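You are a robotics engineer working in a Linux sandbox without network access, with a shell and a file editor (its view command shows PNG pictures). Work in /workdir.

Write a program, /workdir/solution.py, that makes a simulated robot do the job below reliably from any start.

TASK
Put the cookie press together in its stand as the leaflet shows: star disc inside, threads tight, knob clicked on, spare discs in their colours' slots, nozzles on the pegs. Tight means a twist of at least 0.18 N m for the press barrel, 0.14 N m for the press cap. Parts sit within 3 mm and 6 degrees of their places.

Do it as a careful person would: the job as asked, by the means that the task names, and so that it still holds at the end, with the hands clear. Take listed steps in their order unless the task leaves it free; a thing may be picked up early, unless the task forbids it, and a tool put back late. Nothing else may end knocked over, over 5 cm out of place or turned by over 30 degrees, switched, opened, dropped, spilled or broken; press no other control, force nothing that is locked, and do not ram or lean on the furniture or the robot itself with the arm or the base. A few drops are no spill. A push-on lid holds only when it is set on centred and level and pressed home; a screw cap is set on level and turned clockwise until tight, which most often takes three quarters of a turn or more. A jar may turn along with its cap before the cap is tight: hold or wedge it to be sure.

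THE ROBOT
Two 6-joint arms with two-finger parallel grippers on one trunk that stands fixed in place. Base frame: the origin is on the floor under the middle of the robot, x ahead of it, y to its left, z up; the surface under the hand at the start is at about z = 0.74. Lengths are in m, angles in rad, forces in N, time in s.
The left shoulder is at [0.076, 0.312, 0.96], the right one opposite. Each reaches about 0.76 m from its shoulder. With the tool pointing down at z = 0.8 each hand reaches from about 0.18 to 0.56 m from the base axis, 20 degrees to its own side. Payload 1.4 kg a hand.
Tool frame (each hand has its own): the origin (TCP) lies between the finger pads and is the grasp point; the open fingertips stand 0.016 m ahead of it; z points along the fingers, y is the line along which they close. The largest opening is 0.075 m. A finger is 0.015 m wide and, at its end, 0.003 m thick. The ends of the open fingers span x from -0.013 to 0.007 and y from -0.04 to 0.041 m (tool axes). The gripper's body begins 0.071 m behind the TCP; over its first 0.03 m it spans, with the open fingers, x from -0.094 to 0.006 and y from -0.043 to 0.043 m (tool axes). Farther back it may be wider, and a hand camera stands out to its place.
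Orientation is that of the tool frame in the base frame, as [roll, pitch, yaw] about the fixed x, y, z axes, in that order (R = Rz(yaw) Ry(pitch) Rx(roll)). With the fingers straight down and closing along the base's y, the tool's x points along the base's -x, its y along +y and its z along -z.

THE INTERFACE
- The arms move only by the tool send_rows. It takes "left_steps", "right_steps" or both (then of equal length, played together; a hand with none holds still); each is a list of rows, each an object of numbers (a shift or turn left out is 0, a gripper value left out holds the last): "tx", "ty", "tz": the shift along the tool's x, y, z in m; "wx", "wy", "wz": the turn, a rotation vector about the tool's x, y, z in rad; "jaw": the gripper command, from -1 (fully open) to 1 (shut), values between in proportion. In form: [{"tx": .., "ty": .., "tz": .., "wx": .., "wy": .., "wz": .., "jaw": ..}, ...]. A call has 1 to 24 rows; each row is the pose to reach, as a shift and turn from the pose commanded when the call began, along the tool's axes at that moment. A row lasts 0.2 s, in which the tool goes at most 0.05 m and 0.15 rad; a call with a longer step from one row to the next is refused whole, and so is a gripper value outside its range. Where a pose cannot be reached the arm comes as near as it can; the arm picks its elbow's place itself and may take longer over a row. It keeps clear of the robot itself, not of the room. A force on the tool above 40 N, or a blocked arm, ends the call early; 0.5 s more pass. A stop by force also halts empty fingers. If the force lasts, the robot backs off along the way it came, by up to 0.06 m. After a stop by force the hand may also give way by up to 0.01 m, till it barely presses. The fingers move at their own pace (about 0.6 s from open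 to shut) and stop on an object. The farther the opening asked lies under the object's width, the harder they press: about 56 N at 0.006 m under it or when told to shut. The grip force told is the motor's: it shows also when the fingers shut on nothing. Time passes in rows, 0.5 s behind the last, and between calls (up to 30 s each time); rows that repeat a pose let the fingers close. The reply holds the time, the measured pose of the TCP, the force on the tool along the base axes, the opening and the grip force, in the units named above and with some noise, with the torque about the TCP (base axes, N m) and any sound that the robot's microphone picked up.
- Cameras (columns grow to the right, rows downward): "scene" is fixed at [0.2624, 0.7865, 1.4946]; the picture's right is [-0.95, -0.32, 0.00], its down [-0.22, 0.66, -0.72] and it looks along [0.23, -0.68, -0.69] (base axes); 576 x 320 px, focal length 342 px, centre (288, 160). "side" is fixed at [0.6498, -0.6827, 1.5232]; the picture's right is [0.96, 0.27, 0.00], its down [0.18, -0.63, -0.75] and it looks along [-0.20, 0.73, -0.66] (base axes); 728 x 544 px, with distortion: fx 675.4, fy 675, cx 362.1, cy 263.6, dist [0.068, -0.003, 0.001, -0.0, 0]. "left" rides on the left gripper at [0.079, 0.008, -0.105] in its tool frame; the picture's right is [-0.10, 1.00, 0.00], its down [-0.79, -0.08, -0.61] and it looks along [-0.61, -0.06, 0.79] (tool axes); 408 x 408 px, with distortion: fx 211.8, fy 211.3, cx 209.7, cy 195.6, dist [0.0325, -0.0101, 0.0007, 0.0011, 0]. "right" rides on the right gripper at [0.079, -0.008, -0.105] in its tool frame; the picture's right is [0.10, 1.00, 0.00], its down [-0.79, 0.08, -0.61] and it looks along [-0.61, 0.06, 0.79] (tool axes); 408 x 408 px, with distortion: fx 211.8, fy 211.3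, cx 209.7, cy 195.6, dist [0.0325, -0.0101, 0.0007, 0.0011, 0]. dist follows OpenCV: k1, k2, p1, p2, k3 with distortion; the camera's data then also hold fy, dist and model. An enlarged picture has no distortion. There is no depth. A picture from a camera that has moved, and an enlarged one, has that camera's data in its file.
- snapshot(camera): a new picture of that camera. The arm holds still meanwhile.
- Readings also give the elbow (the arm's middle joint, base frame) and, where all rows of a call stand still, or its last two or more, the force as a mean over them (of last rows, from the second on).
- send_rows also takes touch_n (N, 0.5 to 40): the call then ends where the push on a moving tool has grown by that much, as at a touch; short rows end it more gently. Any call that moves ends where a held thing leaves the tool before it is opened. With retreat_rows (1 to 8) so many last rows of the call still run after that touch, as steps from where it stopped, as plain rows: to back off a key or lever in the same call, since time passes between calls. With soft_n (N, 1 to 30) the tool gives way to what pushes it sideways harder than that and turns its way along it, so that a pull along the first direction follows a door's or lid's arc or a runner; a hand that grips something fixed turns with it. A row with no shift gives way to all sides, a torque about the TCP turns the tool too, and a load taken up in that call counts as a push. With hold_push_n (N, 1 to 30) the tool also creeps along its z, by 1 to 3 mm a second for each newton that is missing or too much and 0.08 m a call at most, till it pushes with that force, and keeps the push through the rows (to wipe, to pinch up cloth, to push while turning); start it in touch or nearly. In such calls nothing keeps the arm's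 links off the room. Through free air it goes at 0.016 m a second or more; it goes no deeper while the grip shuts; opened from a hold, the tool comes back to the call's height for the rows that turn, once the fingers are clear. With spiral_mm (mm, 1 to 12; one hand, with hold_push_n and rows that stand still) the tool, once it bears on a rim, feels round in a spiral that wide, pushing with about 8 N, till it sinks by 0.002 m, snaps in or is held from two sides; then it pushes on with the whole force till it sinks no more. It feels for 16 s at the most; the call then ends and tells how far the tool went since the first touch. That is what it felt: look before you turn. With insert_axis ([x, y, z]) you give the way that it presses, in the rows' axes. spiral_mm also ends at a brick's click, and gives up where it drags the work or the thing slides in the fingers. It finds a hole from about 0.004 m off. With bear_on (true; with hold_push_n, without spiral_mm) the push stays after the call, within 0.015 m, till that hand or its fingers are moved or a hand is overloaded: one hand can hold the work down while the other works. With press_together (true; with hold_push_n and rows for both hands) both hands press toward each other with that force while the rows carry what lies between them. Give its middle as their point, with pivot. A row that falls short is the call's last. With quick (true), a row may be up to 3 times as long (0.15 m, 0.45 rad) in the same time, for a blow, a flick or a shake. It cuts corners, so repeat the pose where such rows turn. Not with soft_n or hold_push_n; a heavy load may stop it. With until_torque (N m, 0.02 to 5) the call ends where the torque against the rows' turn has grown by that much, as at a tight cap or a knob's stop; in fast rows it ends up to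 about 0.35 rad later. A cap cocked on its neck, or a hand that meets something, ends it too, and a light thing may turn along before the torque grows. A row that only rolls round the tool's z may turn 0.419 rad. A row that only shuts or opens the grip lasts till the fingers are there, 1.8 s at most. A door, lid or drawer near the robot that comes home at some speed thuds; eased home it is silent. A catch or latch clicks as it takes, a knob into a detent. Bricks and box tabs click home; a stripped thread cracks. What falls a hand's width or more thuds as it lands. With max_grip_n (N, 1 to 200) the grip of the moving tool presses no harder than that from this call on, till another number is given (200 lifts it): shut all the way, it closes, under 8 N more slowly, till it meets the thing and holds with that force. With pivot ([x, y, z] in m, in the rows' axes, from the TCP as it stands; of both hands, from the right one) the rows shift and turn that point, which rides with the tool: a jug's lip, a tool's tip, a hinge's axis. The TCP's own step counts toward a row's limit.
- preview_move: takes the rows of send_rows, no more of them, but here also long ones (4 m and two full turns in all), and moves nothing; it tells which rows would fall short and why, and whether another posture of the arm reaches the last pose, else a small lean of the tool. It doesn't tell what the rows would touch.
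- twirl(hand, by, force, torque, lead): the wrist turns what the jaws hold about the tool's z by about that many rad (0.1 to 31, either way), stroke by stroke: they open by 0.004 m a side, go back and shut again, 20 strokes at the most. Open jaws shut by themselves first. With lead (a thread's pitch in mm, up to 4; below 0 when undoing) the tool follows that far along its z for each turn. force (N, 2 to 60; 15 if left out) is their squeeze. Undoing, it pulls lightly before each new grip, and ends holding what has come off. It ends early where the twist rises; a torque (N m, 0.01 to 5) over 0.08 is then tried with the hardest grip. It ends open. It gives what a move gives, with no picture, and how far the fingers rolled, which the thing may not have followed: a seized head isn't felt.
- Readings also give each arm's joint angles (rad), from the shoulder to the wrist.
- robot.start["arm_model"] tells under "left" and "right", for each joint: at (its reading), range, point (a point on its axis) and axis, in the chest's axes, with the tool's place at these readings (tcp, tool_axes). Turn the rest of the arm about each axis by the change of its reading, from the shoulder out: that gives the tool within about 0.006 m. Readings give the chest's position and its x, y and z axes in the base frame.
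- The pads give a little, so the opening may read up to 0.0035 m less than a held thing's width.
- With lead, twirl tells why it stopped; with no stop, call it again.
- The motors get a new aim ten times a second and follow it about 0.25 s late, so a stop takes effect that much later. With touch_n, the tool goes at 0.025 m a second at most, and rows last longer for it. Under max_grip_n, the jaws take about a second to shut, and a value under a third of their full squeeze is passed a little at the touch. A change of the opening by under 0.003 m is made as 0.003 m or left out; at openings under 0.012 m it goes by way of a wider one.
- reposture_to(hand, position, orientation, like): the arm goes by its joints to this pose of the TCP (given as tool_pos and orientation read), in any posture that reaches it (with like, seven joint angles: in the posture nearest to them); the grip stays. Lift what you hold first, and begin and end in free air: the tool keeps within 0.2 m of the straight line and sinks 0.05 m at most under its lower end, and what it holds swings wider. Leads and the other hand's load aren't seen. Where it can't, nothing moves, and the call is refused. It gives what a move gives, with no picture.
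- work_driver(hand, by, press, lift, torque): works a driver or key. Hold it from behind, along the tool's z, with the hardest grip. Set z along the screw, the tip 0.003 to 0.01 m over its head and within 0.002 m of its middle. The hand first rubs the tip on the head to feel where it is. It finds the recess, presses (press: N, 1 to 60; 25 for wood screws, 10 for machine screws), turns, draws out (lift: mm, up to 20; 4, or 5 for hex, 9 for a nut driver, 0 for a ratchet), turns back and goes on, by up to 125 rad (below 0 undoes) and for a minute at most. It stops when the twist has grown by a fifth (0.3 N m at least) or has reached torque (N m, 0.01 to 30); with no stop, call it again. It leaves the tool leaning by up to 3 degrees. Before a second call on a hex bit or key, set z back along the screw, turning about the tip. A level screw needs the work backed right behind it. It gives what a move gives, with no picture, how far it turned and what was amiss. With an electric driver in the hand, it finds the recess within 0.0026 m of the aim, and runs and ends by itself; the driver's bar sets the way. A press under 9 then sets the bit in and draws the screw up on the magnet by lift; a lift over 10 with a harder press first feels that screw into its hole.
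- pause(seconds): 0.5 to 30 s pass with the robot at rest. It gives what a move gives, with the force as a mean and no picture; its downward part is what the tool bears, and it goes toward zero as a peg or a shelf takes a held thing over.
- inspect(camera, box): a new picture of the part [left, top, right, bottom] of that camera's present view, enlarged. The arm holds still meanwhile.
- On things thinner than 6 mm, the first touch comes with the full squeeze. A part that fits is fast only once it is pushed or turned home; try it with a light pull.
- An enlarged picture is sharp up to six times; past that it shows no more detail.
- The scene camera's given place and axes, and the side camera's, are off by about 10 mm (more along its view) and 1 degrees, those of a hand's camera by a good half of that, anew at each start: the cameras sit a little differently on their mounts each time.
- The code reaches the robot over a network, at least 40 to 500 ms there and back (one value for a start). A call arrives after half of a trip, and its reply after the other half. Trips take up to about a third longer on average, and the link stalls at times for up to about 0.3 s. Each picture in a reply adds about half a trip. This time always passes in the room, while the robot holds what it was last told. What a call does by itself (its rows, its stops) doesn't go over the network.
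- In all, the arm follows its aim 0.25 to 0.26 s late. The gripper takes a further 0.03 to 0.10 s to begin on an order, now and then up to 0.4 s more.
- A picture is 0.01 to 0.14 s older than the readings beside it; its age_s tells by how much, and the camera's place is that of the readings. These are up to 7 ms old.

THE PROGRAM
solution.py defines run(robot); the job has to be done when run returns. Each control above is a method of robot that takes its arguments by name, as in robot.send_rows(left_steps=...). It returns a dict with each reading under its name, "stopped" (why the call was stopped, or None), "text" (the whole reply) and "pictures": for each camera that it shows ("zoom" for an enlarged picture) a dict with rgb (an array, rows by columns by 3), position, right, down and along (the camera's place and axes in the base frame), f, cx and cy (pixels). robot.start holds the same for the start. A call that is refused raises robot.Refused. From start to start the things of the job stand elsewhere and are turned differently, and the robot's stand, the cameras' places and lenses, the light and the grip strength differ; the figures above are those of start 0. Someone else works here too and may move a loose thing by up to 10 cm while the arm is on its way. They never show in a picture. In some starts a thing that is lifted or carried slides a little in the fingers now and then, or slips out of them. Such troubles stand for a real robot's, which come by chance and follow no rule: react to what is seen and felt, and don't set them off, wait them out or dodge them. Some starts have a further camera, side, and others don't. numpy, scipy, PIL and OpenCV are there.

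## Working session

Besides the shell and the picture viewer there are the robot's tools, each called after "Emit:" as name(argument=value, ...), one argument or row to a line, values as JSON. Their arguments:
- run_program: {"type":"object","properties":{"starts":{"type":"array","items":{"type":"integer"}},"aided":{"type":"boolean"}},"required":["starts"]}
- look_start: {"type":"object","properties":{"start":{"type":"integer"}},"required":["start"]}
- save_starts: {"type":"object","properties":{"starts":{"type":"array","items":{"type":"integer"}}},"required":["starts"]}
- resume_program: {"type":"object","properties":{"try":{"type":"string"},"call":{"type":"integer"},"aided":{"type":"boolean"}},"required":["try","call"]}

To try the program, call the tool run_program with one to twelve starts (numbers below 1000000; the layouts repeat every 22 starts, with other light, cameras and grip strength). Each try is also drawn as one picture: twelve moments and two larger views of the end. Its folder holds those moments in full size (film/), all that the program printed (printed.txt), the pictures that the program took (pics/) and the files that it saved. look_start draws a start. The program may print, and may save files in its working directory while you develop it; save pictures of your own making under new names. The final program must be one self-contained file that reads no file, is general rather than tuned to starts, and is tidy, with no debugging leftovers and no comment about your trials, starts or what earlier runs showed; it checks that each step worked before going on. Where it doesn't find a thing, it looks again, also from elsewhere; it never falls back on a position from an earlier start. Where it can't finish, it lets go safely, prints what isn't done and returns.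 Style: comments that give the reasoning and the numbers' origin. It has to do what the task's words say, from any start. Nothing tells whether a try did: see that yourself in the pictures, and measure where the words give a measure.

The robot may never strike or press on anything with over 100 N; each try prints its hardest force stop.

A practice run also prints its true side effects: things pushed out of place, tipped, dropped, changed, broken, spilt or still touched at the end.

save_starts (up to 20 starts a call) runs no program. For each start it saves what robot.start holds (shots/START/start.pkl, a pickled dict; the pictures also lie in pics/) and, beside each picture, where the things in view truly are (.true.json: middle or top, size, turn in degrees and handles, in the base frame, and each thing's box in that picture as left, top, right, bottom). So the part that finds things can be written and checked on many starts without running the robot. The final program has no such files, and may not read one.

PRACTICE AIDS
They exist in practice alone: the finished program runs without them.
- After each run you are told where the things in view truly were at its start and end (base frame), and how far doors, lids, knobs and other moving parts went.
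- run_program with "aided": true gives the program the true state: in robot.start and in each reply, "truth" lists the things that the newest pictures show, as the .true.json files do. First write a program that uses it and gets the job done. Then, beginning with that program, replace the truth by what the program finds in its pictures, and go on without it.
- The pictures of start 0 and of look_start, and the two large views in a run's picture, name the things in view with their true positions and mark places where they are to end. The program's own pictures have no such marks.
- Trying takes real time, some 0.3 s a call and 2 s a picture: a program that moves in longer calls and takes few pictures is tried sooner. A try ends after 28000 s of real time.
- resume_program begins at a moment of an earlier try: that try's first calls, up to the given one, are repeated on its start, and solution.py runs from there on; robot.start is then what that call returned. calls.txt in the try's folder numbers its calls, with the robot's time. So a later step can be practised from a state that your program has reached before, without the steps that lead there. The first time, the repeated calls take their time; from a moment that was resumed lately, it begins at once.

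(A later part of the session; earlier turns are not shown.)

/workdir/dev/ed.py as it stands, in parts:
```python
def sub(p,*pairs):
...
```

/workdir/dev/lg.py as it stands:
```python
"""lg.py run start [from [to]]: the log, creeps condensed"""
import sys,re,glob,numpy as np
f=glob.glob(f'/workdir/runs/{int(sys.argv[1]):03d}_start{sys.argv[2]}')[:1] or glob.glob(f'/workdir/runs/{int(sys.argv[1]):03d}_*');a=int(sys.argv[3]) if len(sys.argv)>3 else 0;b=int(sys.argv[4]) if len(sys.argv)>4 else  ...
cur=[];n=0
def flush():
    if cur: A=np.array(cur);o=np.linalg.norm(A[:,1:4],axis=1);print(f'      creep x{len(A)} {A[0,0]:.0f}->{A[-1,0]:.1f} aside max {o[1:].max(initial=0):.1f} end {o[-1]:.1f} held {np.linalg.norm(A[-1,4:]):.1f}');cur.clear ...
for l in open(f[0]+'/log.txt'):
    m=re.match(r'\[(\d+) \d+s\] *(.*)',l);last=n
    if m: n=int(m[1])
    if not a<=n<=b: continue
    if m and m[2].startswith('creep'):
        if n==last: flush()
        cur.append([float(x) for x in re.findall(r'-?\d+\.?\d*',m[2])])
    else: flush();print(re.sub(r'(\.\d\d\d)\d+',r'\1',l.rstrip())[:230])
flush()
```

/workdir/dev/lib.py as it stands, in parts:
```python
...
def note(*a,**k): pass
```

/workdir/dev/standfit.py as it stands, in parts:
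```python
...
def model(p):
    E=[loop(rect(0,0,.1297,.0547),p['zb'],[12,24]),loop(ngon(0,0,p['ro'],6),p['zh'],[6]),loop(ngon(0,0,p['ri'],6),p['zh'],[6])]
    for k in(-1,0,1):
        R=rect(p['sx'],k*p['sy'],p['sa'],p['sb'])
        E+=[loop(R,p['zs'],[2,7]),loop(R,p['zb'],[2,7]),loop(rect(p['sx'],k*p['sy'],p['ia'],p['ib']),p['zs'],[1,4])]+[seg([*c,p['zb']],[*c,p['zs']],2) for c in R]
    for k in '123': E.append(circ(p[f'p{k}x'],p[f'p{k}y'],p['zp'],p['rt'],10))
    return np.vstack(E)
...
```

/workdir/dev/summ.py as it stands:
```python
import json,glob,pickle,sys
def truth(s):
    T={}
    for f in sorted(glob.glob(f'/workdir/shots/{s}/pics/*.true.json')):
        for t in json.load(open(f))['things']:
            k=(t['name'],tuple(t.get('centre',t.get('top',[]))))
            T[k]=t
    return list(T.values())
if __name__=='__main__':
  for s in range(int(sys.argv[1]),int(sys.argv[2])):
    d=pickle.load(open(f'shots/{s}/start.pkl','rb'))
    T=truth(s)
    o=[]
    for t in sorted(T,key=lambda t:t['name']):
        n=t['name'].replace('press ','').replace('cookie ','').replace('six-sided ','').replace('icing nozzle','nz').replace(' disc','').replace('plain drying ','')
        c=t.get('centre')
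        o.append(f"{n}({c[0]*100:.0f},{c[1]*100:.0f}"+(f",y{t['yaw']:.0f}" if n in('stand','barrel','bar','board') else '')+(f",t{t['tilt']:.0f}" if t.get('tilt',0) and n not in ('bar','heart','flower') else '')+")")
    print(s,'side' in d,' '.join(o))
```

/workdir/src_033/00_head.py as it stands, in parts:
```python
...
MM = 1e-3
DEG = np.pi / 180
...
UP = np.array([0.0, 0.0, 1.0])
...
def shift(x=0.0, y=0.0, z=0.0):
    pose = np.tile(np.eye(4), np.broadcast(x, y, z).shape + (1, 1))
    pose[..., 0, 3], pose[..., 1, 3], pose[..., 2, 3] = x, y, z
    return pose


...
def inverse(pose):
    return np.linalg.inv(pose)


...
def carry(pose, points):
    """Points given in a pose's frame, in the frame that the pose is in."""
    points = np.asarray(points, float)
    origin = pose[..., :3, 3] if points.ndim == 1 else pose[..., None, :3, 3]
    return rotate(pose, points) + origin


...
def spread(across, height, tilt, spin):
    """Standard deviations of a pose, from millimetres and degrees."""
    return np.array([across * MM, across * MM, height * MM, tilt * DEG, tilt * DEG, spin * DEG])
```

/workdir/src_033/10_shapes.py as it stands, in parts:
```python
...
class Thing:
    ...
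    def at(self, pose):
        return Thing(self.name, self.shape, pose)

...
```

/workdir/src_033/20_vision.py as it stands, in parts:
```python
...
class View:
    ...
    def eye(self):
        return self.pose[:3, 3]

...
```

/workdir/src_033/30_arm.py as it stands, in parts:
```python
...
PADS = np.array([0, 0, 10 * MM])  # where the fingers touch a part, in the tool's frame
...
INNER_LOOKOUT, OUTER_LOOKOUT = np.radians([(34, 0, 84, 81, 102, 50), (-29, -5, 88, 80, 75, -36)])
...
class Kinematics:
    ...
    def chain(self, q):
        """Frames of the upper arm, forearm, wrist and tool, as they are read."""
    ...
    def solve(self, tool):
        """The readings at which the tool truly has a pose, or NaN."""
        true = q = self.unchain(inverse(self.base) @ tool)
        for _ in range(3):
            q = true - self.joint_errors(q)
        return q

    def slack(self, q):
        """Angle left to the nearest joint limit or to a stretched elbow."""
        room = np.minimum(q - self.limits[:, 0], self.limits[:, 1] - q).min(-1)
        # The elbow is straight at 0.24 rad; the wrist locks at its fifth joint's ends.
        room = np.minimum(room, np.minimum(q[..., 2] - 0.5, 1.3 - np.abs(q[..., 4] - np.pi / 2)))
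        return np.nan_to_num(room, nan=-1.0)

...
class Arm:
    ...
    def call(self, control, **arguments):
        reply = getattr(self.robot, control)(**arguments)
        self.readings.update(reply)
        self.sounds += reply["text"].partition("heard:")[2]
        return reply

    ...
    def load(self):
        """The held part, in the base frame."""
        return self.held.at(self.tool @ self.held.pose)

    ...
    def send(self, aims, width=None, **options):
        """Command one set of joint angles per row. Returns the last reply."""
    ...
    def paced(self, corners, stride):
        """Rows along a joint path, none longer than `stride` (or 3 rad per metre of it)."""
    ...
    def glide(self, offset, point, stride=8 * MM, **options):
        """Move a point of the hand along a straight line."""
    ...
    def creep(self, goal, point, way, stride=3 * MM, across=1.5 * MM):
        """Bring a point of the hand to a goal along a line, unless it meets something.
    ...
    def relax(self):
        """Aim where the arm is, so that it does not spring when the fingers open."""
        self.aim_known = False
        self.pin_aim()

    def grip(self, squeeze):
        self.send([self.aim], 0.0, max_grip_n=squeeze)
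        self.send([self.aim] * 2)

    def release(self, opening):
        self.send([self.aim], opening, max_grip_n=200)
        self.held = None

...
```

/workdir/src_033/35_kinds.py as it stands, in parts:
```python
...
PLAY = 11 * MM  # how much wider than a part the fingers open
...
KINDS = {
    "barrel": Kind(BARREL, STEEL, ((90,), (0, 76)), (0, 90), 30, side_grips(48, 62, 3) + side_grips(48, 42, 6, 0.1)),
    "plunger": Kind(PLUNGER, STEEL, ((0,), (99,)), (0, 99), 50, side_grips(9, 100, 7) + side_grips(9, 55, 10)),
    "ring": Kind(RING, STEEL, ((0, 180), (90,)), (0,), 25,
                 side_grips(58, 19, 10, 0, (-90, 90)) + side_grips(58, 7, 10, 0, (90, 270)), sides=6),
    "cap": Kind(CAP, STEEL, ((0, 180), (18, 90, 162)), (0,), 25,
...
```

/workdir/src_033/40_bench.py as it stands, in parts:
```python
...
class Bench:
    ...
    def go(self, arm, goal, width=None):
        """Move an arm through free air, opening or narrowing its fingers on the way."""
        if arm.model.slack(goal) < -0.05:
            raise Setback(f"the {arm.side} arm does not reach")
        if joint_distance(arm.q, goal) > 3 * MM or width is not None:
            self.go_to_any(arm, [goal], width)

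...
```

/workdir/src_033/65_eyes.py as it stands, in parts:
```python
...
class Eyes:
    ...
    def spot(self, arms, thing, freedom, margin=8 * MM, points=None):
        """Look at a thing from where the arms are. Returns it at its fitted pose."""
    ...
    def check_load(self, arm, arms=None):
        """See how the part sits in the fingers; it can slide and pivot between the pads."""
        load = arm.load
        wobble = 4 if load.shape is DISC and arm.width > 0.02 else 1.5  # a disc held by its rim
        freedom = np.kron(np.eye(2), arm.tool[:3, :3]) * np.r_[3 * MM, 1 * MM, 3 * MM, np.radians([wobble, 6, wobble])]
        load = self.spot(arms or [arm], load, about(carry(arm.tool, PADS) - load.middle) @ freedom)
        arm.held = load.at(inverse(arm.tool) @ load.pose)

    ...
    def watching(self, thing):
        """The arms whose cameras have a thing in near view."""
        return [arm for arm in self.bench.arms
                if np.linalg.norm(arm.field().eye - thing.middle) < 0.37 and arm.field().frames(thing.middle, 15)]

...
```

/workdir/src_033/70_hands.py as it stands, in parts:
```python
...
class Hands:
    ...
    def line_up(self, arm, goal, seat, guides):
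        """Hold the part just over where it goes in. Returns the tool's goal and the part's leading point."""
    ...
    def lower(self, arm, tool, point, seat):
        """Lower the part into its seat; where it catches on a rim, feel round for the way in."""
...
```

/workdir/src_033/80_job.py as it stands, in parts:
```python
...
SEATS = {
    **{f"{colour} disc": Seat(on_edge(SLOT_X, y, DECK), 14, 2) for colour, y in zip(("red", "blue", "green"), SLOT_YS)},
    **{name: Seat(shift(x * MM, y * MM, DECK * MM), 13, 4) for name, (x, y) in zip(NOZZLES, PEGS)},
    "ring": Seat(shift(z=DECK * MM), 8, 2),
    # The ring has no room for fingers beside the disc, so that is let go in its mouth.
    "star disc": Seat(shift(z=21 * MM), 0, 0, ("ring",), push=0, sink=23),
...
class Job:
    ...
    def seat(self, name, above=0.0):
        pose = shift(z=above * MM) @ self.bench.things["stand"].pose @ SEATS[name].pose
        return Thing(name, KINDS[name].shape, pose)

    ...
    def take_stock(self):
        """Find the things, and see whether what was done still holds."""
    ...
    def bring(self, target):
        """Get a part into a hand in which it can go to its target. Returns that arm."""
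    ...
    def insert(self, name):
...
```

```bash
cd /workdir; cat src/15_parts.py; cat dev/m0.py dev/hooks.py dev/ed.py dev/k.sh dev/build.py
```

```text
# --------------------------------------------------------------------------
# The things of the job, measured in enlarged pictures. A part's z axis points
# up when it is assembled, and its origin is at the middle of its lower end.
# --------------------------------------------------------------------------

DECK = 18.0  # top of the stand's plate
PEGS = [(-60, -24), (-105, -24), (-85, 26)]
SLOT_X, SLOT_YS = 88.0, (33, 0, -33)
HOLDER_SPOTS, TRIVET = [(55, -20), (55, 20), (55, 60)], (58, -70)  # on the slotted board
BOARDS = ("first board", "second board")


def stand_shape():
    plate, wall = rectangle(260, 110), polygon(41.1, 6)
    solids = [prism(plate, 0, DECK), prism(wall, DECK - 2, 26, bore=33)]
    # An edge in a shaded corner shows half a millimetre up the wall.
    edges = [rim(plate, DECK - 0.4, TOP, 1.2, 10), rim(rectangle(259, 109), -0.4, FOOT, pitch=20),
             rim(wall, 26, TOP), rim(wall, DECK + 0.5, FOOT, pitch=10),
             rim(polygon(36.5, 6), 26, (180, 90)), rim(polygon(34.2, 6), DECK + 0.5, (180, 180), pitch=10)]
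    flanks = []
    for y in SLOT_YS:
        holder = rectangle(55.1, 10.2, SLOT_X, y)
        solids.append(prism(holder, DECK - 2, 32))
        edges += [rim(holder, 32, TOP, pitch=6), rim(holder, DECK + 0.5, FOOT, pitch=6), uprights(holder, DECK, 32)]
    for x, y in PEGS:
        profile = [(8.3, DECK), (8.3, 27.3), (5.5, 30.5)]
        solids.append(turned(profile, x=x, y=y))
        edges += [circle(5.5, 30.5, (40, 90), count=12, x=x, y=y), circle(8.3, DECK, FOOT, count=14, x=x, y=y)]
        flanks += [flank(low, high, 3, x, y) for low, high in zip(profile, profile[1:])]
    return Shape(solids, edges, flanks)


def board_shapes():
    """The plain drying board, the slotted one's disc holders and trivet, and both together."""
    slab = rectangle(210, 210)
    plain = Shape([prism(slab, 0, 10)], [rim(slab, 10, TOP, 1, 10), rim(slab, 0.5, FOOT, pitch=20)])
    outlines = [rectangle(55.1, 10.2, x, y) for x, y in HOLDER_SPOTS]
    holders = Shape([*(prism(outline, 8, 24) for outline in outlines), turned([(18, 8), (18, 19.5)], 0, *TRIVET)],
                    [rim(outline, z, faces, pitch=10) for outline in outlines for z, faces in ((24, TOP), (10, FOOT))])
    return plain, holders, Shape(plain.solids + holders.solids, [plain.edges, holders.edges])


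def on_edge(x, y, floor):
    """The pose of a disc that stands in a slot."""
    return shift(x * MM, y * MM, (floor + 23.5) * MM) @ rx(np.pi / 2) @ shift(z=-MM)


def leaflet_shape():
    """A card on a prop, leaning back 30 degrees from the middle of its lower edge."""
    outline = np.array([(55, 210, 95), (0, 210, 0), (0, -210, 0), (55, -210, 95)])
    front = unit(np.array([-95, 0, 55]))
    return Shape([Solid([(x, y, z) for x, z in ((0, 0), (153, 265), (193, 0)) for y in (-210, 210)])],
                 [edge_rows(strew(a, b, np.linalg.norm(b - a) / 25), unit(b - a), front, front)
                  for a, b in zip(outline, outline[1:])])


STAND, LEAFLET = stand_shape(), leaflet_shape()
PLAIN_BOARD, HOLDERS, SLOTTED_BOARD = board_shapes()
RACKS = [*(on_edge(x, y, 10) for x, y in HOLDER_SPOTS), shift(*np.r_[TRIVET, 19.5] * MM)]  # where discs dry
HEXAGON = polygon(33.5, 6)
RING = Shape([prism(HEXAGON, 3, 20, bore=26.6), prism(HEXAGON, 0, 4, bore=19.3)],
             [rim(HEXAGON, 20, TOP, 0.5), rim(HEXAGON, 0, BOTTOM, 0.5), uprights(HEXAGON, 0, 20, 2.1),
              circle(26.6, 20, ON_TOP), circle(19.3, 3.5, ON_TOP, count=24), circle(19.3, 0, UNDERNEATH)])
DISC = Shape([turned([(23.5, 0), (23.5, 2)])],
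             [circle(23.5, 2, TOP, 0.4, count=48), circle(23.5, 0, BOTTOM, 0.4, count=48)])
NOZZLE = Shape([turned([(12.5, 0), (12.5, 14), (4.5, 42)])],
               [circle(12.5, 0, BOTTOM, count=24), circle(12.5, 14, (0, 16), 3, count=24),
                circle(3.2, 42, ON_TOP, count=8), circle(9.8, 0.5, UNDERNEATH, count=18)],
               [flank((12.5, 0), (12.5, 14)), flank((12.5, 14), (4.5, 42))])
BARREL = Shape([turned([(24, 0), (24, 85)], bore=21)],
               [circle(r, end - up * chamfer, (up * a, up * b)) for end, up in ((0, -1), (85, 1))
                for r, chamfer, a, b in ((24, 1, 0, 45), (23, 0, 45, 90), (22, 0, 90, 90), (21, 1, 135, 135))],
               [flank((24, 3), (24, 82), 4)])
PLUNGER = Shape([turned([(18.5, 0), (20.5, 2), (20.5, 12)]), turned([(4.5, 10), (4.5, 110), (2.8, 112.5)])],
                [circle(20.4, 12, TOP, 0.5), circle(20.5, 2, (-45, 0)), circle(18.5, 0, (-90, -45), count=18),
                 circle(2.9, 112.5, (35, 90), count=8), circle(4.5, 110, (0, 35), count=10)],
                [flank((20.5, 2), (20.5, 12)), flank((4.5, 12), (4.5, 110))])
CAP = Shape([turned([(29, 0), (29, 15), (27, 17)])],
            [circle(27, 17, (45, 90)), circle(28.7, 15.3, (0, 45)), circle(28.7, 0, BOTTOM),
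             circle(5.25, 17, ON_TOP, count=16), circle(26, 0, UNDERNEATH)],
            [flank((28.7, 0), (28.7, 15.3))])
KNOB = Shape([turned([(11, 8), (19, 13), (19, 22.5), (18, 25), (15.5, 26)]), turned([(11, 0), (11, 10)])],
             [circle(19, 26, TOP, 3.5), circle(19, 13, (-58, 0), 2.1), circle(11, 0, BOTTOM, count=20),
              circle(6.3, 0, UNDERNEATH, count=10)],
             [flank((19, 14), (19, 22.5)), flank((11, 0), (11, 8))])


import pickle, time, traceback
np.set_printoptions(precision=1,suppress=True,linewidth=200)
class _Rec:
    def __init__(s,r):
        s.r=r;s.start=r.start;s.Refused=r.Refused;s.log=[];s.views=[];s.n=0;s.t=r.start.get('t',0);s.truth=r.start.get('truth');s.simreal=0
    def __getattr__(s,name):
        def f(**k):
            s.n+=1;t=time.time();o=getattr(s.r,name)(**k);s.simreal+=time.time()-t;s.t=o.get('t',s.t)
            if o.get('truth'): s.truth=o['truth']
            s.log.append((s.n,name,k,{a:b for a,b in o.items() if a!='pictures'}))
            if name!='inspect':
                ex=[l for l in o['text'].split('\n') if not l.startswith(('t:','left_','right_','chest','left joints allow','right joints allow'))]
                if ex: note('   <<',name,' | '.join(ex))
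            return o
        return f
_R=None;_F=None;_T0=time.time()
def tr(*words):
    al={'red disc':'heart','blue disc':'flower','green disc':'bar disc'};words=[al.get(w,'nozzle' if 'nozzle' in w else w) for w in words]
    return ' | '.join(f"{w} {t['centre']} y{t['yaw']:.0f} t{t['tilt']}" for w in words for t in _R.truth or [] if w in t['name'])
def fresh(arm,*words):
    if not _R.truth: return ''
    arm.look(box=(0,0,400,400));return tr(*words)
def note(*a,thing=None,views=1):
    if thing is not None:
        for v in _R.views[-views:]: v.setdefault('things',[]).append((thing.name,thing.pose.copy()))
    print(f'[{_R.n} {_R.t:.0f}s]',*[round(float(x),4) if isinstance(x,(float,np.floating)) else ' '.join(str(x).split()) if isinstance(x,np.ndarray) else x for x in a],file=_F,flush=True)
_look=Arm.look;_pan=Arm.panorama
def _look2(self,*a,**k):
    v=_look(self,*a,**k)
    return v if 'box' in k else _keep(self,v)
Arm.panorama=lambda self,*a:_keep(self,_pan(self,*a))
def _keep(self,v):
    _R.views.append(dict(n=_R.n,side=self.side,q=self.q,width=self.width,pose=v.pose,mount=self.model.mount.copy(),rgb=cv2.imencode('.png',v.rgb)[1],f=v.focal,c=v.centre+.5,tag=globals().get('TAG'),errors=self.model.errors.copy(),base=self.model.base.copy(),truth=_R.log[-1][3].get('truth'),held=(self.held.name,self.held.pose.copy()) if self.held else None,readings={a:b for a,b in self.readings.items() if a.startswith(('left_','right_','chest'))}))
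    return v
Arm.look=_look2
def wrap(f):
    def g(robot):
        global _R,_F
        _R=_Rec(robot);_F=open('log.txt','w')
        try: f(_R)
        except Exception:
            note(traceback.format_exc());print(traceback.format_exc()[-600:])
        finally:
            import resource;note('real',round(time.time()-_T0),'in calls',round(_R.simreal),'cpu',round(time.process_time()),'MB',resource.getrusage(0).ru_maxrss//1000)
            pickle.dump(dict(log=_R.log,views=_R.views,start=robot.start,extra=globals().get('EXTRA')),open('log.pkl','wb'))
    return g
exec(open('/workdir/dev/world.py').read())
EXTRA={}
def _shapes(): return {k:v for k,v in globals().items() if isinstance(v,Shape)}
def checkpoint(job,label):
    b=job.bench;b.arms[0].call('pause',seconds=.5);S={id(v):k for k,v in _shapes().items()}
    enc=lambda t:(t.name,S.get(id(t.shape)) or [s.corners for s in t.shape.solids],t.pose.copy())
    EXTRA.setdefault('cp',{})[_R.n]=dict(label=label,things=[enc(t) for t in b.things.values()],readings={k:v for k,v in b.arms[0].readings.items() if k!='pictures'},done=set(job.done),arrow=job.arrow,setbacks=dict(job.setbacks),
        arms=[dict(errors=a.model.errors.copy(),mount=a.model.mount,base=a.model.base,held=a.held and enc(a.held),sight=list(job.calibration.sightings[a]),d={k:np.copy(getattr(a,k)) for k in('aim','lag')},known=a.aim_known) for a in b.arms])
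    return 'CHECKPOINT '+label
def restore(robot,folder,n):
    L=pickle.load(open(f'/workdir/runs/{folder}/log.pkl','rb'));c=L['extra']['cp'][n];robot.start=L['extra'].get('start',L['start']);EXTRA['start']=robot.start;job=Job(robot);b=job.bench;robot.n=n
    dec=lambda e:Thing(e[0],_shapes()[e[1]] if isinstance(e[1],str) else Shape([Solid(c/MM) for c in e[1]]),e[2])
    b.things.clear();b.things.update({e[0]:dec(e) for e in c['things']});b.arms[0].readings.update(c['readings']);job.done=set(c['done']);job.arrow=c.get('arrow',True);job.setbacks.update(c.get('setbacks',{}));b.explored=True
    for a,s in zip(b.arms,c['arms']):
        a.model.set_errors(s['errors']);a.model.mount=s['mount'];a.model.base=s.get('base',a.model.base);a.held=s['held'] and dec(s['held']);job.calibration.sightings[a]=s['sight'];a.__dict__.update(s['d']);a.aim_known=s['known']
    job.take_stock=lambda:job.__dict__.pop('take_stock')
    return job
def sub(p,*pairs):
    p='/workdir/src/'+p if not p.startswith('/') else p
    import glob;p=glob.glob(p+'*')[0];s=open(p).read()
    for a,b in zip(pairs[::2],pairs[1::2]):
        if isinstance(a,tuple):
            i=s.index(a[0]);j=s.index(a[1],i+1) if a[1] else len(s);s=s[:i]+b+s[j:]
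        else:
            assert s.count(a)==1,(p,s.count(a),a);s=s.replace(a,b)
    open(p,'w').write(s)
#!/bin/bash
# k.sh RUN [START]: key lines
for d in /workdir/runs/$(printf %03d $1)_start${2:-*}; do echo "== $d"; grep -h 'plan\|SETBACK\|INSERTED\|SCREWED\|<<\|real\|Error\|sweep' $d/log.txt | grep -v 'plan [a-z ]* [0-9.]* ([^ ]*)$' | sed 's/ | stand.*//; s/<FrameSummary file solution.py, line//g; s/\(INSERTED [a-z]* nozzle [^]]*\]\).*/\1/; s/ [0-9]*s\]/]/' | cut -c1-${W:-200}; done
"""build.py [final | <devmain file>]: concatenate src into solution.py"""
import glob,sys
src=''.join(open(f).read() for f in sorted(glob.glob('/workdir/src/*.py')))
open('/workdir/dev/lib.py','w').write(src+'\n\ndef note(*a,**k): pass\n')
if len(sys.argv)>1:
    if sys.argv[1]=='final':
        out=''.join(l for l in src.splitlines(True) if not l.strip().startswith('note(')).rstrip()+'\n'
    else:
        out=src+'\n'+open('/workdir/dev/hooks.py').read()+'\n'+open(sys.argv[1]).read()+'\nrun=wrap(run)\n'
    open('/workdir/solution.py','w').write(out)
```

```bash
cd /workdir; rm -rf src_033; cp -r src src_033; W=260 bash dev/k.sh 33 | grep -i 'disc\|==' | cut -c1-170 | head -90; cat dev/world.py; head -30 dev/t34.py
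```

```text
== /workdir/runs/033_start44
[108] plan red disc 0.2711 R2/180 (0.53,0.18,t90)
[155] INSERTED red disc [-2.5 -1.8 0.1 -0. -0. 0.1] heart [0.529, 0.174, 0.782] y25 t90
[155] SETBACK red disc the red disc does not sit right [ 2200 in run>,  2164 in fit>]
[201] INSERTED red disc [-2.4 -1.6 -0. -0.3 -0.1 0.5] heart [0.529, 0.174, 0.782] y25 t90
[202] plan blue disc 1.9866 R47/-67 L2/180 (0.54,0.15,t90)
[221] plan blue disc 1.3887 L2/180 (0.54,0.15,t90)
[279] INSERTED blue disc [ 0.6 0.9 0.4 -0.1 -0.1 -0.2] flower [0.547, 0.146, 0.782] y25 t90
[280] plan green disc 0.2614 R2/180 (0.55,0.12,t90)
[340] INSERTED green disc [ 3.2 1.9 -0.4 -0.1 -0. 0.1] bar disc [0.563, 0.117, 0.781] y-155 t90
[340] SETBACK green disc the green disc does not sit right [ 2200 in run>,  2164 in fit>]
[385] plan green disc 0.1617 L2/180 (0.55,0.12,t90)
[437] INSERTED green disc [-0.2 0.3 -0.1 -0.1 -0. -0.2] bar disc [0.559, 0.116, 0.781] y-155 t90
[662] plan star disc 1.7445 R47/30 (0.46,0.11,t0)
[681] plan star disc 1.6866 L47/0 (0.46,0.11,t0)
== /workdir/runs/033_start45
[105] plan red disc 0.9068 R47/-52 (0.62,-0.03,t90)
[129] SETBACK red disc the right arm does not reach [ 2155 in fit>,  2122 in insert>,  1906 in line_up>,  1214 in go>]
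[199] INSERTED red disc [-0.1 3.6 -0. -0. -0.2 0.7] heart [0.615, -0.03, 0.782] y85 t90
[199] SETBACK red disc the red disc does not sit right [ 2200 in run>,  2164 in fit>]
[245] plan red disc 1.1959 L47/-38 (0.62,-0.03,t90)
[309] INSERTED red disc [ 0.1 2. -0.7 0.1 1.3 -1.1] heart [0.615, -0.032, 0.781] y85 t90
[310] plan blue disc 0.7967 R47/-52 (0.58,-0.03,t90)
[369] INSERTED blue disc [ 0.1 -3.2 -0.2 0.1 0.8 -0.9] flower [0.582, -0.035, 0.781] y84 t90
[369] SETBACK blue disc the blue disc does not sit right [ 2200 in run>,  2164 in fit>]
[415] plan blue disc 0.8045 R47/-52 (0.59,-0.03,t90)
[466] INSERTED blue disc [ 0.4 2.1 -0.3 0. 0.2 0.5] flower [0.581, -0.029, 0.781] y86 t90
[467] plan green disc 0.2834 R2/180 (0.55,-0.02,t90)
[519] INSERTED green disc [ 0. 1.3 0.3 -0. -0.6 -0.8] bar disc [0.548, -0.027, 0.781] y-94 t90
[773] plan star disc 1.7739 R47/45 (0.59,0.06,t0)
[820] INSERTED star disc [ 0.3 -0.3 -0.2 -0.8 -0.2 -0. ] star disc [0.589, 0.056, 0.762] y163 t0
== /workdir/runs/033_start47
[117] plan red disc 1.5131 R47/-30 (0.60,0.11,t90)
[179] INSERTED red disc [-1.8 1.6 -0.1 0.4 -0.2 -0.2] heart [0.592, 0.11, 0.782] y153 t90
[180] plan blue disc 1.4587 R47/-45 (0.58,0.08,t90)
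[232] INSERTED blue disc [ 0.6 -0.1 -0.1 -0.2 0.1 -1. ] flower [0.58, 0.079, 0.781] y152 t90
[233] plan green disc 1.1819 R47/-52 (0.57,0.05,t90)
[280] INSERTED green disc [-0.5 0.3 -0.2 0.3 -0.1 -0.2] bar disc [0.563, 0.05, 0.781] y153 t90
== /workdir/runs/033_start49
[106] plan red disc 0.0562 R2/180 (0.41,-0.08,t90)
[159] INSERTED red disc [-1. -0.6 -0.6 -0.1 -0. 0.4] heart [0.404, -0.072, 0.781] y-163 t90
[160] plan blue disc 0.0768 R2/180 (0.40,-0.05,t90)
[212] INSERTED blue disc [3.7 0.9 0.1 0.2 0. 0.3] flower [0.4, -0.039, 0.781] y-163 t90
[212] SETBACK blue disc the blue disc does not sit right [ 2200 in run>,  2164 in fit>]
[258] plan blue disc 0.046 R2/180 (0.40,-0.05,t90)
[305] INSERTED blue disc [-3.6 -1.7 0. 0.2 0.1 -0.1] flower [0.392, -0.042, 0.781] y-164 t90
[305] SETBACK blue disc the blue disc does not sit right [ 2200 in run>,  2164 in fit>]
[350] plan blue disc 0.0519 R2/180 (0.40,-0.05,t90)
[403] INSERTED blue disc [-1.9 -0.8 0.4 0.2 0.1 -0.4] flower [0.394, -0.041, 0.782] y-164 t90
[404] plan green disc 0.078 R2/180 (0.39,-0.01,t90)
[451] INSERTED green disc [ 4. 0.3 0.5 0. 0. -0.1] bar disc [0.39, -0.008, 0.781] y17 t90
[451] SETBACK green disc the green disc does not sit right [ 2200 in run>,  2164 in fit>]
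[496] plan green disc 0.0498 R2/180 (0.39,-0.01,t90)
[546] INSERTED green disc [1.5 0.1 0.7 0.3 0.1 0.2] bar disc [0.388, -0.008, 0.782] y17 t90
[914] plan star disc 0.3768 R47/0 (0.49,-0.02,t0)
[962] INSERTED star disc [ 0.8 1.3 -0.1 -0.2 0.5 0. ] star disc [0.481, -0.014, 0.762] y-104 t0
== /workdir/runs/033_start50
[104] plan red disc 0.2901 L2/180 (0.53,0.24,t90)
[184] INSERTED red disc [ 1.3 -3.8 -0.2 -0.1 0.4 -0.4] heart [0.518, 0.244, 0.781] y104 t90
[184] SETBACK red disc the red disc does not sit right [ 2200 in run>,  2164 in fit>]
[229] plan red disc 0.1407 L2/180 (0.53,0.24,t90)
[288] INSERTED red disc [-0.8 3.1 0.2 -0. 0.1 -0. ] heart [0.515, 0.251, 0.782] y104 t90
[288] SETBACK red disc the red disc does not sit right [ 2200 in run>,  2164 in fit>]
[333] plan red disc 0.1749 L2/180 (0.53,0.24,t90)
[390] INSERTED red disc [-0.9 3.6 0.3 -0.1 0.4 -0.3] heart [0.515, 0.252, 0.782] y104 t90
[390] SETBACK red disc the red disc does not sit right [ 2200 in run>,  2164 in fit>]
[435] plan red disc 0.4323 L47/-67 (0.53,0.24,t90)
[501] INSERTED red disc [-0.5 1. 0.2 0.2 -0.7 0.4] heart [0.515, 0.249, 0.781] y104 t90
[502] plan blue disc 1.5554 R47/-75 L2/180 (0.56,0.25,t90)
[522] plan blue disc 1.3896 L2/180 (0.56,0.25,t90)
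== /workdir/runs/033_start51
[104] plan red disc 0.61 R47/-67 (0.42,0.13,t90)
[149] INSERTED red disc [-2.6 1.4 0.1 -0. 0. -0.5] heart [0.426, 0.122, 0.782] y142 t90
[150] plan blue disc 1.1607 R47/-60 (0.44,0.15,t90)
[216] INSERTED blue disc [-0.5 0.5 -0.4 -0. 0. -1. ] flower [0.449, 0.147, 0.781] y142 t90
[217] plan green disc 1.4762 R47/-52 (0.46,0.18,t90)
[279] INSERTED green disc [-0.1 -0.3 -0.4 0.5 -0.4 0.4] bar disc [0.469, 0.172, 0.781] y143 t90
== /workdir/runs/033_start57
[106] plan red disc 0.1728 R2/180 (0.55,0.02,t90)
[154] INSERTED red disc [-1. -2.5 -0.5 -0.6 -1. -0.3] heart [0.543, 0.022, 0.781] y-120 t90
[155] plan blue disc 1.8527 R47/-45 (0.52,0.04,t90)
[212] INSERTED blue disc [-0.8 -1.8 0. 0.1 0.2 1. ] flower [0.514, 0.04, 0.781] y61 t90
[213] plan green disc 0.1584 R2/180 (0.49,0.05,t90)
[281] INSERTED green disc [-0.7 1. 0.7 -1. -1.8 -0.3] bar disc [0.486, 0.059, 0.782] y-119 t92
== /workdir/runs/033_start58
"""truth -> things (development only); exec'd with the library in scope"""
import sys;sys.path.insert(0,'/workdir/dev')
from summ import truth as saved_truth
import json as _json,glob as _glob,os as _os
NAMES={'six-sided press ring':'ring','star disc':'star disc','heart disc':'red disc','flower disc':'blue disc','bar disc':'green disc','press plunger':'plunger','press barrel':'barrel','press cap':'cap','press knob':'knob'}
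def true_things(T):
    out={};nz=list(NOZZLES)
    for t in T:
        n=t['name']
        if 'stand' in n: out['stand']=Thing('stand',STAND,shift(*t['centre'][:2],TABLE)@rz(t['yaw']*DEG))
        elif 'board' in n: n=n.replace('drying ','');out[n]=Thing(n,SLOTTED_BOARD if 'slot' in n else PLAIN_BOARD,shift(*t['centre'][:2],TABLE)@rz(t['yaw']*DEG))
        elif 'towel' in n: out['towel']=Thing('towel',Shape([prism(np.array([(-156,-89),(-131,-28),(-3,55),(110,60),(119,-80)]),0,55)]),shift(*t['centre'][:2],TABLE))
        elif 'nozzle' in n or n in NAMES:
            n=nz.pop(0) if 'nozzle' in n else NAMES[n];s=KINDS[n].shape
            out[n]=Thing(n,s,shift(*t['centre'])@rz(t['yaw']*DEG)@rx(t['tilt']*DEG)@shift(*-s.middle))
    return out
def show(n):
    if isinstance(n,Hold):
        g=n.grip;return f"{n.arm.side[0].upper()}{g.width*1000:.0f}/{180-np.degrees(np.arctan2(g.tool[0,2],g.tool[2,2]))%360:.0f}"
    return f"({n.middle[0]:.2f},{n.middle[1]:.2f},t{np.degrees(np.arccos(n.axis[2].clip(-1,1))):.0f})"
def layout(robot):
    st=[t for t in robot.start['truth'] if 'stand' in t['name']][0]
    for s in range(22):
        T=saved_truth(s);u=[t for t in T if 'stand' in t['name']][0]
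        if np.allclose(u['centre'],st['centre'],atol=.002): return T
from pt import *
import re
for key in eval(sys.argv[1]):
    r=Run(key);S={};st=None
    for i,nm,k,rep in r.log:
        for t in rep.get('truth') or []:
            if 'stand' in t['name']: st=t
            if 'disc' in t['name'] and 'star' not in t['name'] and st:
                ax=np.array([np.cos(st['yaw']*DEG),np.sin(st['yaw']*DEG),0]);u=np.subtract(t['centre'],st['centre'])@ax*1000-88
                L=S.setdefault(t['name'],[]);ins=abs(t['centre'][2]-.7815)<.001 and abs(u)<6
                if ins and (not L or L[-1] is None or abs(L[-1][1]-u)>.6): L.append((rep['t'],u))
                if not ins and L and L[-1] is not None: L.append(None)
    for n,L in S.items(): print(key[1],n[:4],*['|' if x is None else f'{x[0]:.0f}s:{x[1]:.1f}' for x in L[:14]])
print([t for t in rep.get('truth') or r.start['truth'] if 'heart' in t['name']])
```

```bash
cd /workdir/dev; cat > e1.py <<'EOF'
from ed import sub
sub('30',('    def pin_aim(self):','    def paced('),'''    def relax(self):
        """Aim outright where the arm is, so that it does not spring when the fingers open."""
        aim = self.q
        pose = self.model.chain(aim)[-1]
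        with suppress(self.robot.Refused):  # as it is next to the other hand
            self.call("reposture_to", hand=self.side, position=pose[:3, 3].tolist(),
                      orientation=Rotation.from_matrix(pose[:3, :3]).as_euler("xyz").tolist(),
                      like=np.insert(aim, 2, 0).tolist())
            self.aim, self.aim_known, self.lag = aim, True, np.zeros(6)

    def pin_aim(self):
        """Rows count from the commanded pose, which is not told after a stop."""
        if not self.aim_known:
            self.relax()

''',
'''    def relax(self):
        """Aim where the arm is, so that it does not spring when the fingers open."""
        self.aim_known = False
        self.pin_aim()

''','',
'''            if reply["stopped"] or "out of reach" in reply["text"]:
''','''            if "left the tool" in reply["text"]:
                self.held = None
            if reply["stopped"] or "out of reach" in reply["text"]:
''')
sub('35','STEEL, ((0,), (106,)), (0, 106), 15,','STEEL, ((0,), (106,)), (0, 106), 25,')
sub('60','''        grips = grips[(room > 3 * MM) & (apart > max(5 * MM, apart.max() - 2 * MM))][:6]
''','''        reserve = 1.5 * MM * (giver.grip in KINDS[name].grips)  # for a grip that is yet to be taken
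        grips = grips[(room > 1.5 * MM + reserve) & (apart > max(2 * MM + 2 * reserve, apart.max() - 2 * MM))][:6]
''')
sub('70','''            if np.linalg.norm(step[3:]) > (1.3 + 0.5 * attempt) * DEG:
                self.bench.go(arm, arm.model.solve(shift(z=entry + 0.012) @ tool))
''','''            righted = arm.model.solve(shift(z=entry + 0.012) @ tool)
            if np.linalg.norm(step[3:]) > (1.3 + 0.5 * attempt) * DEG and arm.model.slack(righted) > -0.05:
                self.bench.go(arm, righted)
''')
sub('45','''        for posture in (INNER_LOOKOUT, OUTER_LOOKOUT, (INNER_LOOKOUT + OUTER_LOOKOUT) / 2):
''','''        for posture in (INNER_LOOKOUT, INNER_LOOKOUT + 25 * DEG * np.eye(6)[0], OUTER_LOOKOUT):
''')
EOF
python3 e1.py; cd ..; grep -h "left the tool" runs/033*/log.txt | cut -c1-250; python3 dev/lg.py 33 45 118 130 | cut -c1-220
```

```text
[743 936s]    << send_rows heard: thud | stopped in row 9 (right hand): the held thing left the tool; the commanded pose is now the measured one
[743 936s] SETBACK survey the right arm was stopped: stopped in row 9 (right hand): the held thing left the tool; the commanded pose is now the measured one [<FrameSummary file solution.py, line 1216 in go>, <FrameSummary file solution.py, line 1222 
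[410 442s]    << send_rows stopped in row 10 (left hand): the held thing left the tool; the commanded pose is now the measured one
[410 442s] SETBACK third nozzle the left arm was stopped: stopped in row 10 (left hand): the held thing left the tool; the commanded pose is now the measured one [<FrameSummary file solution.py, line 1216 in go>, <FrameSummary file solution.py, line 
      creep x2 2->-0.5 aside max 0.5 end 0.5 held 0.0
[121 223s] gripped 0.045 0.047 20.0
[123 225s] spot red disc 1 0.966 60 [-1.4 -0.1 -1.3 -0. 0. 0.5]
[123 225s] plan red disc 0.441 (0.62,-0.03,t90)
[126 234s] spot stand 1 0.838 195 [-0.7 -0.9 0.8 0. 0.2 -0.1]
[127 234s] spot stand 1 0.894 151 [2. 1.6 0.2 0. 0.3 0. ]
[129 234s] spot red disc 2 0.900 108 [-1.3 -0.1 0.4 -0.3 -1. 1.3]
[129 234s] askew [ 2.9 0.4 -34.1 0.1 1.6 -1.4] [0. 0. 0.] heart [0.612, -0.035, 0.816] y87 t89
[129 234s] SETBACK red disc the right arm does not reach [<FrameSummary file solution.py, line 2155 in fit>, <FrameSummary file solution.py, line 2122 in insert>, <FrameSummary file solution.py, line 1906 in line_up>, <F
```

```bash
cd /workdir; cat > dev/m_disc.py <<'EOF'
def run(robot):
    job=Job(robot);job.take_stock();eyes=job.eyes
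    name='red disc';seat=SEATS[name];goal=job.seat(name);ax=job.bench.things['stand'].pose[:3,:3]
    arm=job.bring(goal);tool,point=job.hands.line_up(arm,goal,seat,[])
    nominal=arm.held
    off=lambda t:(t.middle-goal.middle)@ax/MM
    for k in range(30):
        m=k%5
        if m in(0,1): job.hands.lower(arm,tool,point,seat)
        else: arm.creep(shift(z=1*MM)@tool,point,-UP)
        W=eyes.watching(arm.load)
        eyes.check_load(arm,W);before=arm.load;width=arm.width;t0=arm.tool
        if m in(0,1): arm.relax()
        if m in(1,3,4): arm.grip(2)
        w1=arm.width
        if m==4: arm.send([arm.aim]*2,width+4*MM)
        arm.release(width+PLAY)
        after=eyes.spot(W,goal,spread(3,1,2,2))
        note('EXP',m,round(width/MM,1),round(w1/MM,1),'before',off(before),'after',off(after),'roll',round((off(after)-off(before))[0],1),'hand',(arm.tool-t0)[:3,3]@ax/MM)
        d=after.middle-nominal.at(arm.tool@nominal.pose).middle
        if width<.02 and np.linalg.norm(d)>4*MM: arm.glide(d,PADS)
        arm.grip(20)
        arm.held=after.at(inverse(arm.tool)@after.pose) if width<.02 else before.at(inverse(t0)@before.pose)
        arm.glide(5*MM*UP,PADS)
        eyes.check_load(arm,W)
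        tool=shift(*goal.middle-arm.load.middle)@arm.tool
        point=carry(inverse(tool),goal.middle-23.5*MM*UP)
EOF
python3 dev/build.py dev/m_disc.py
```

```text
(no output)
```

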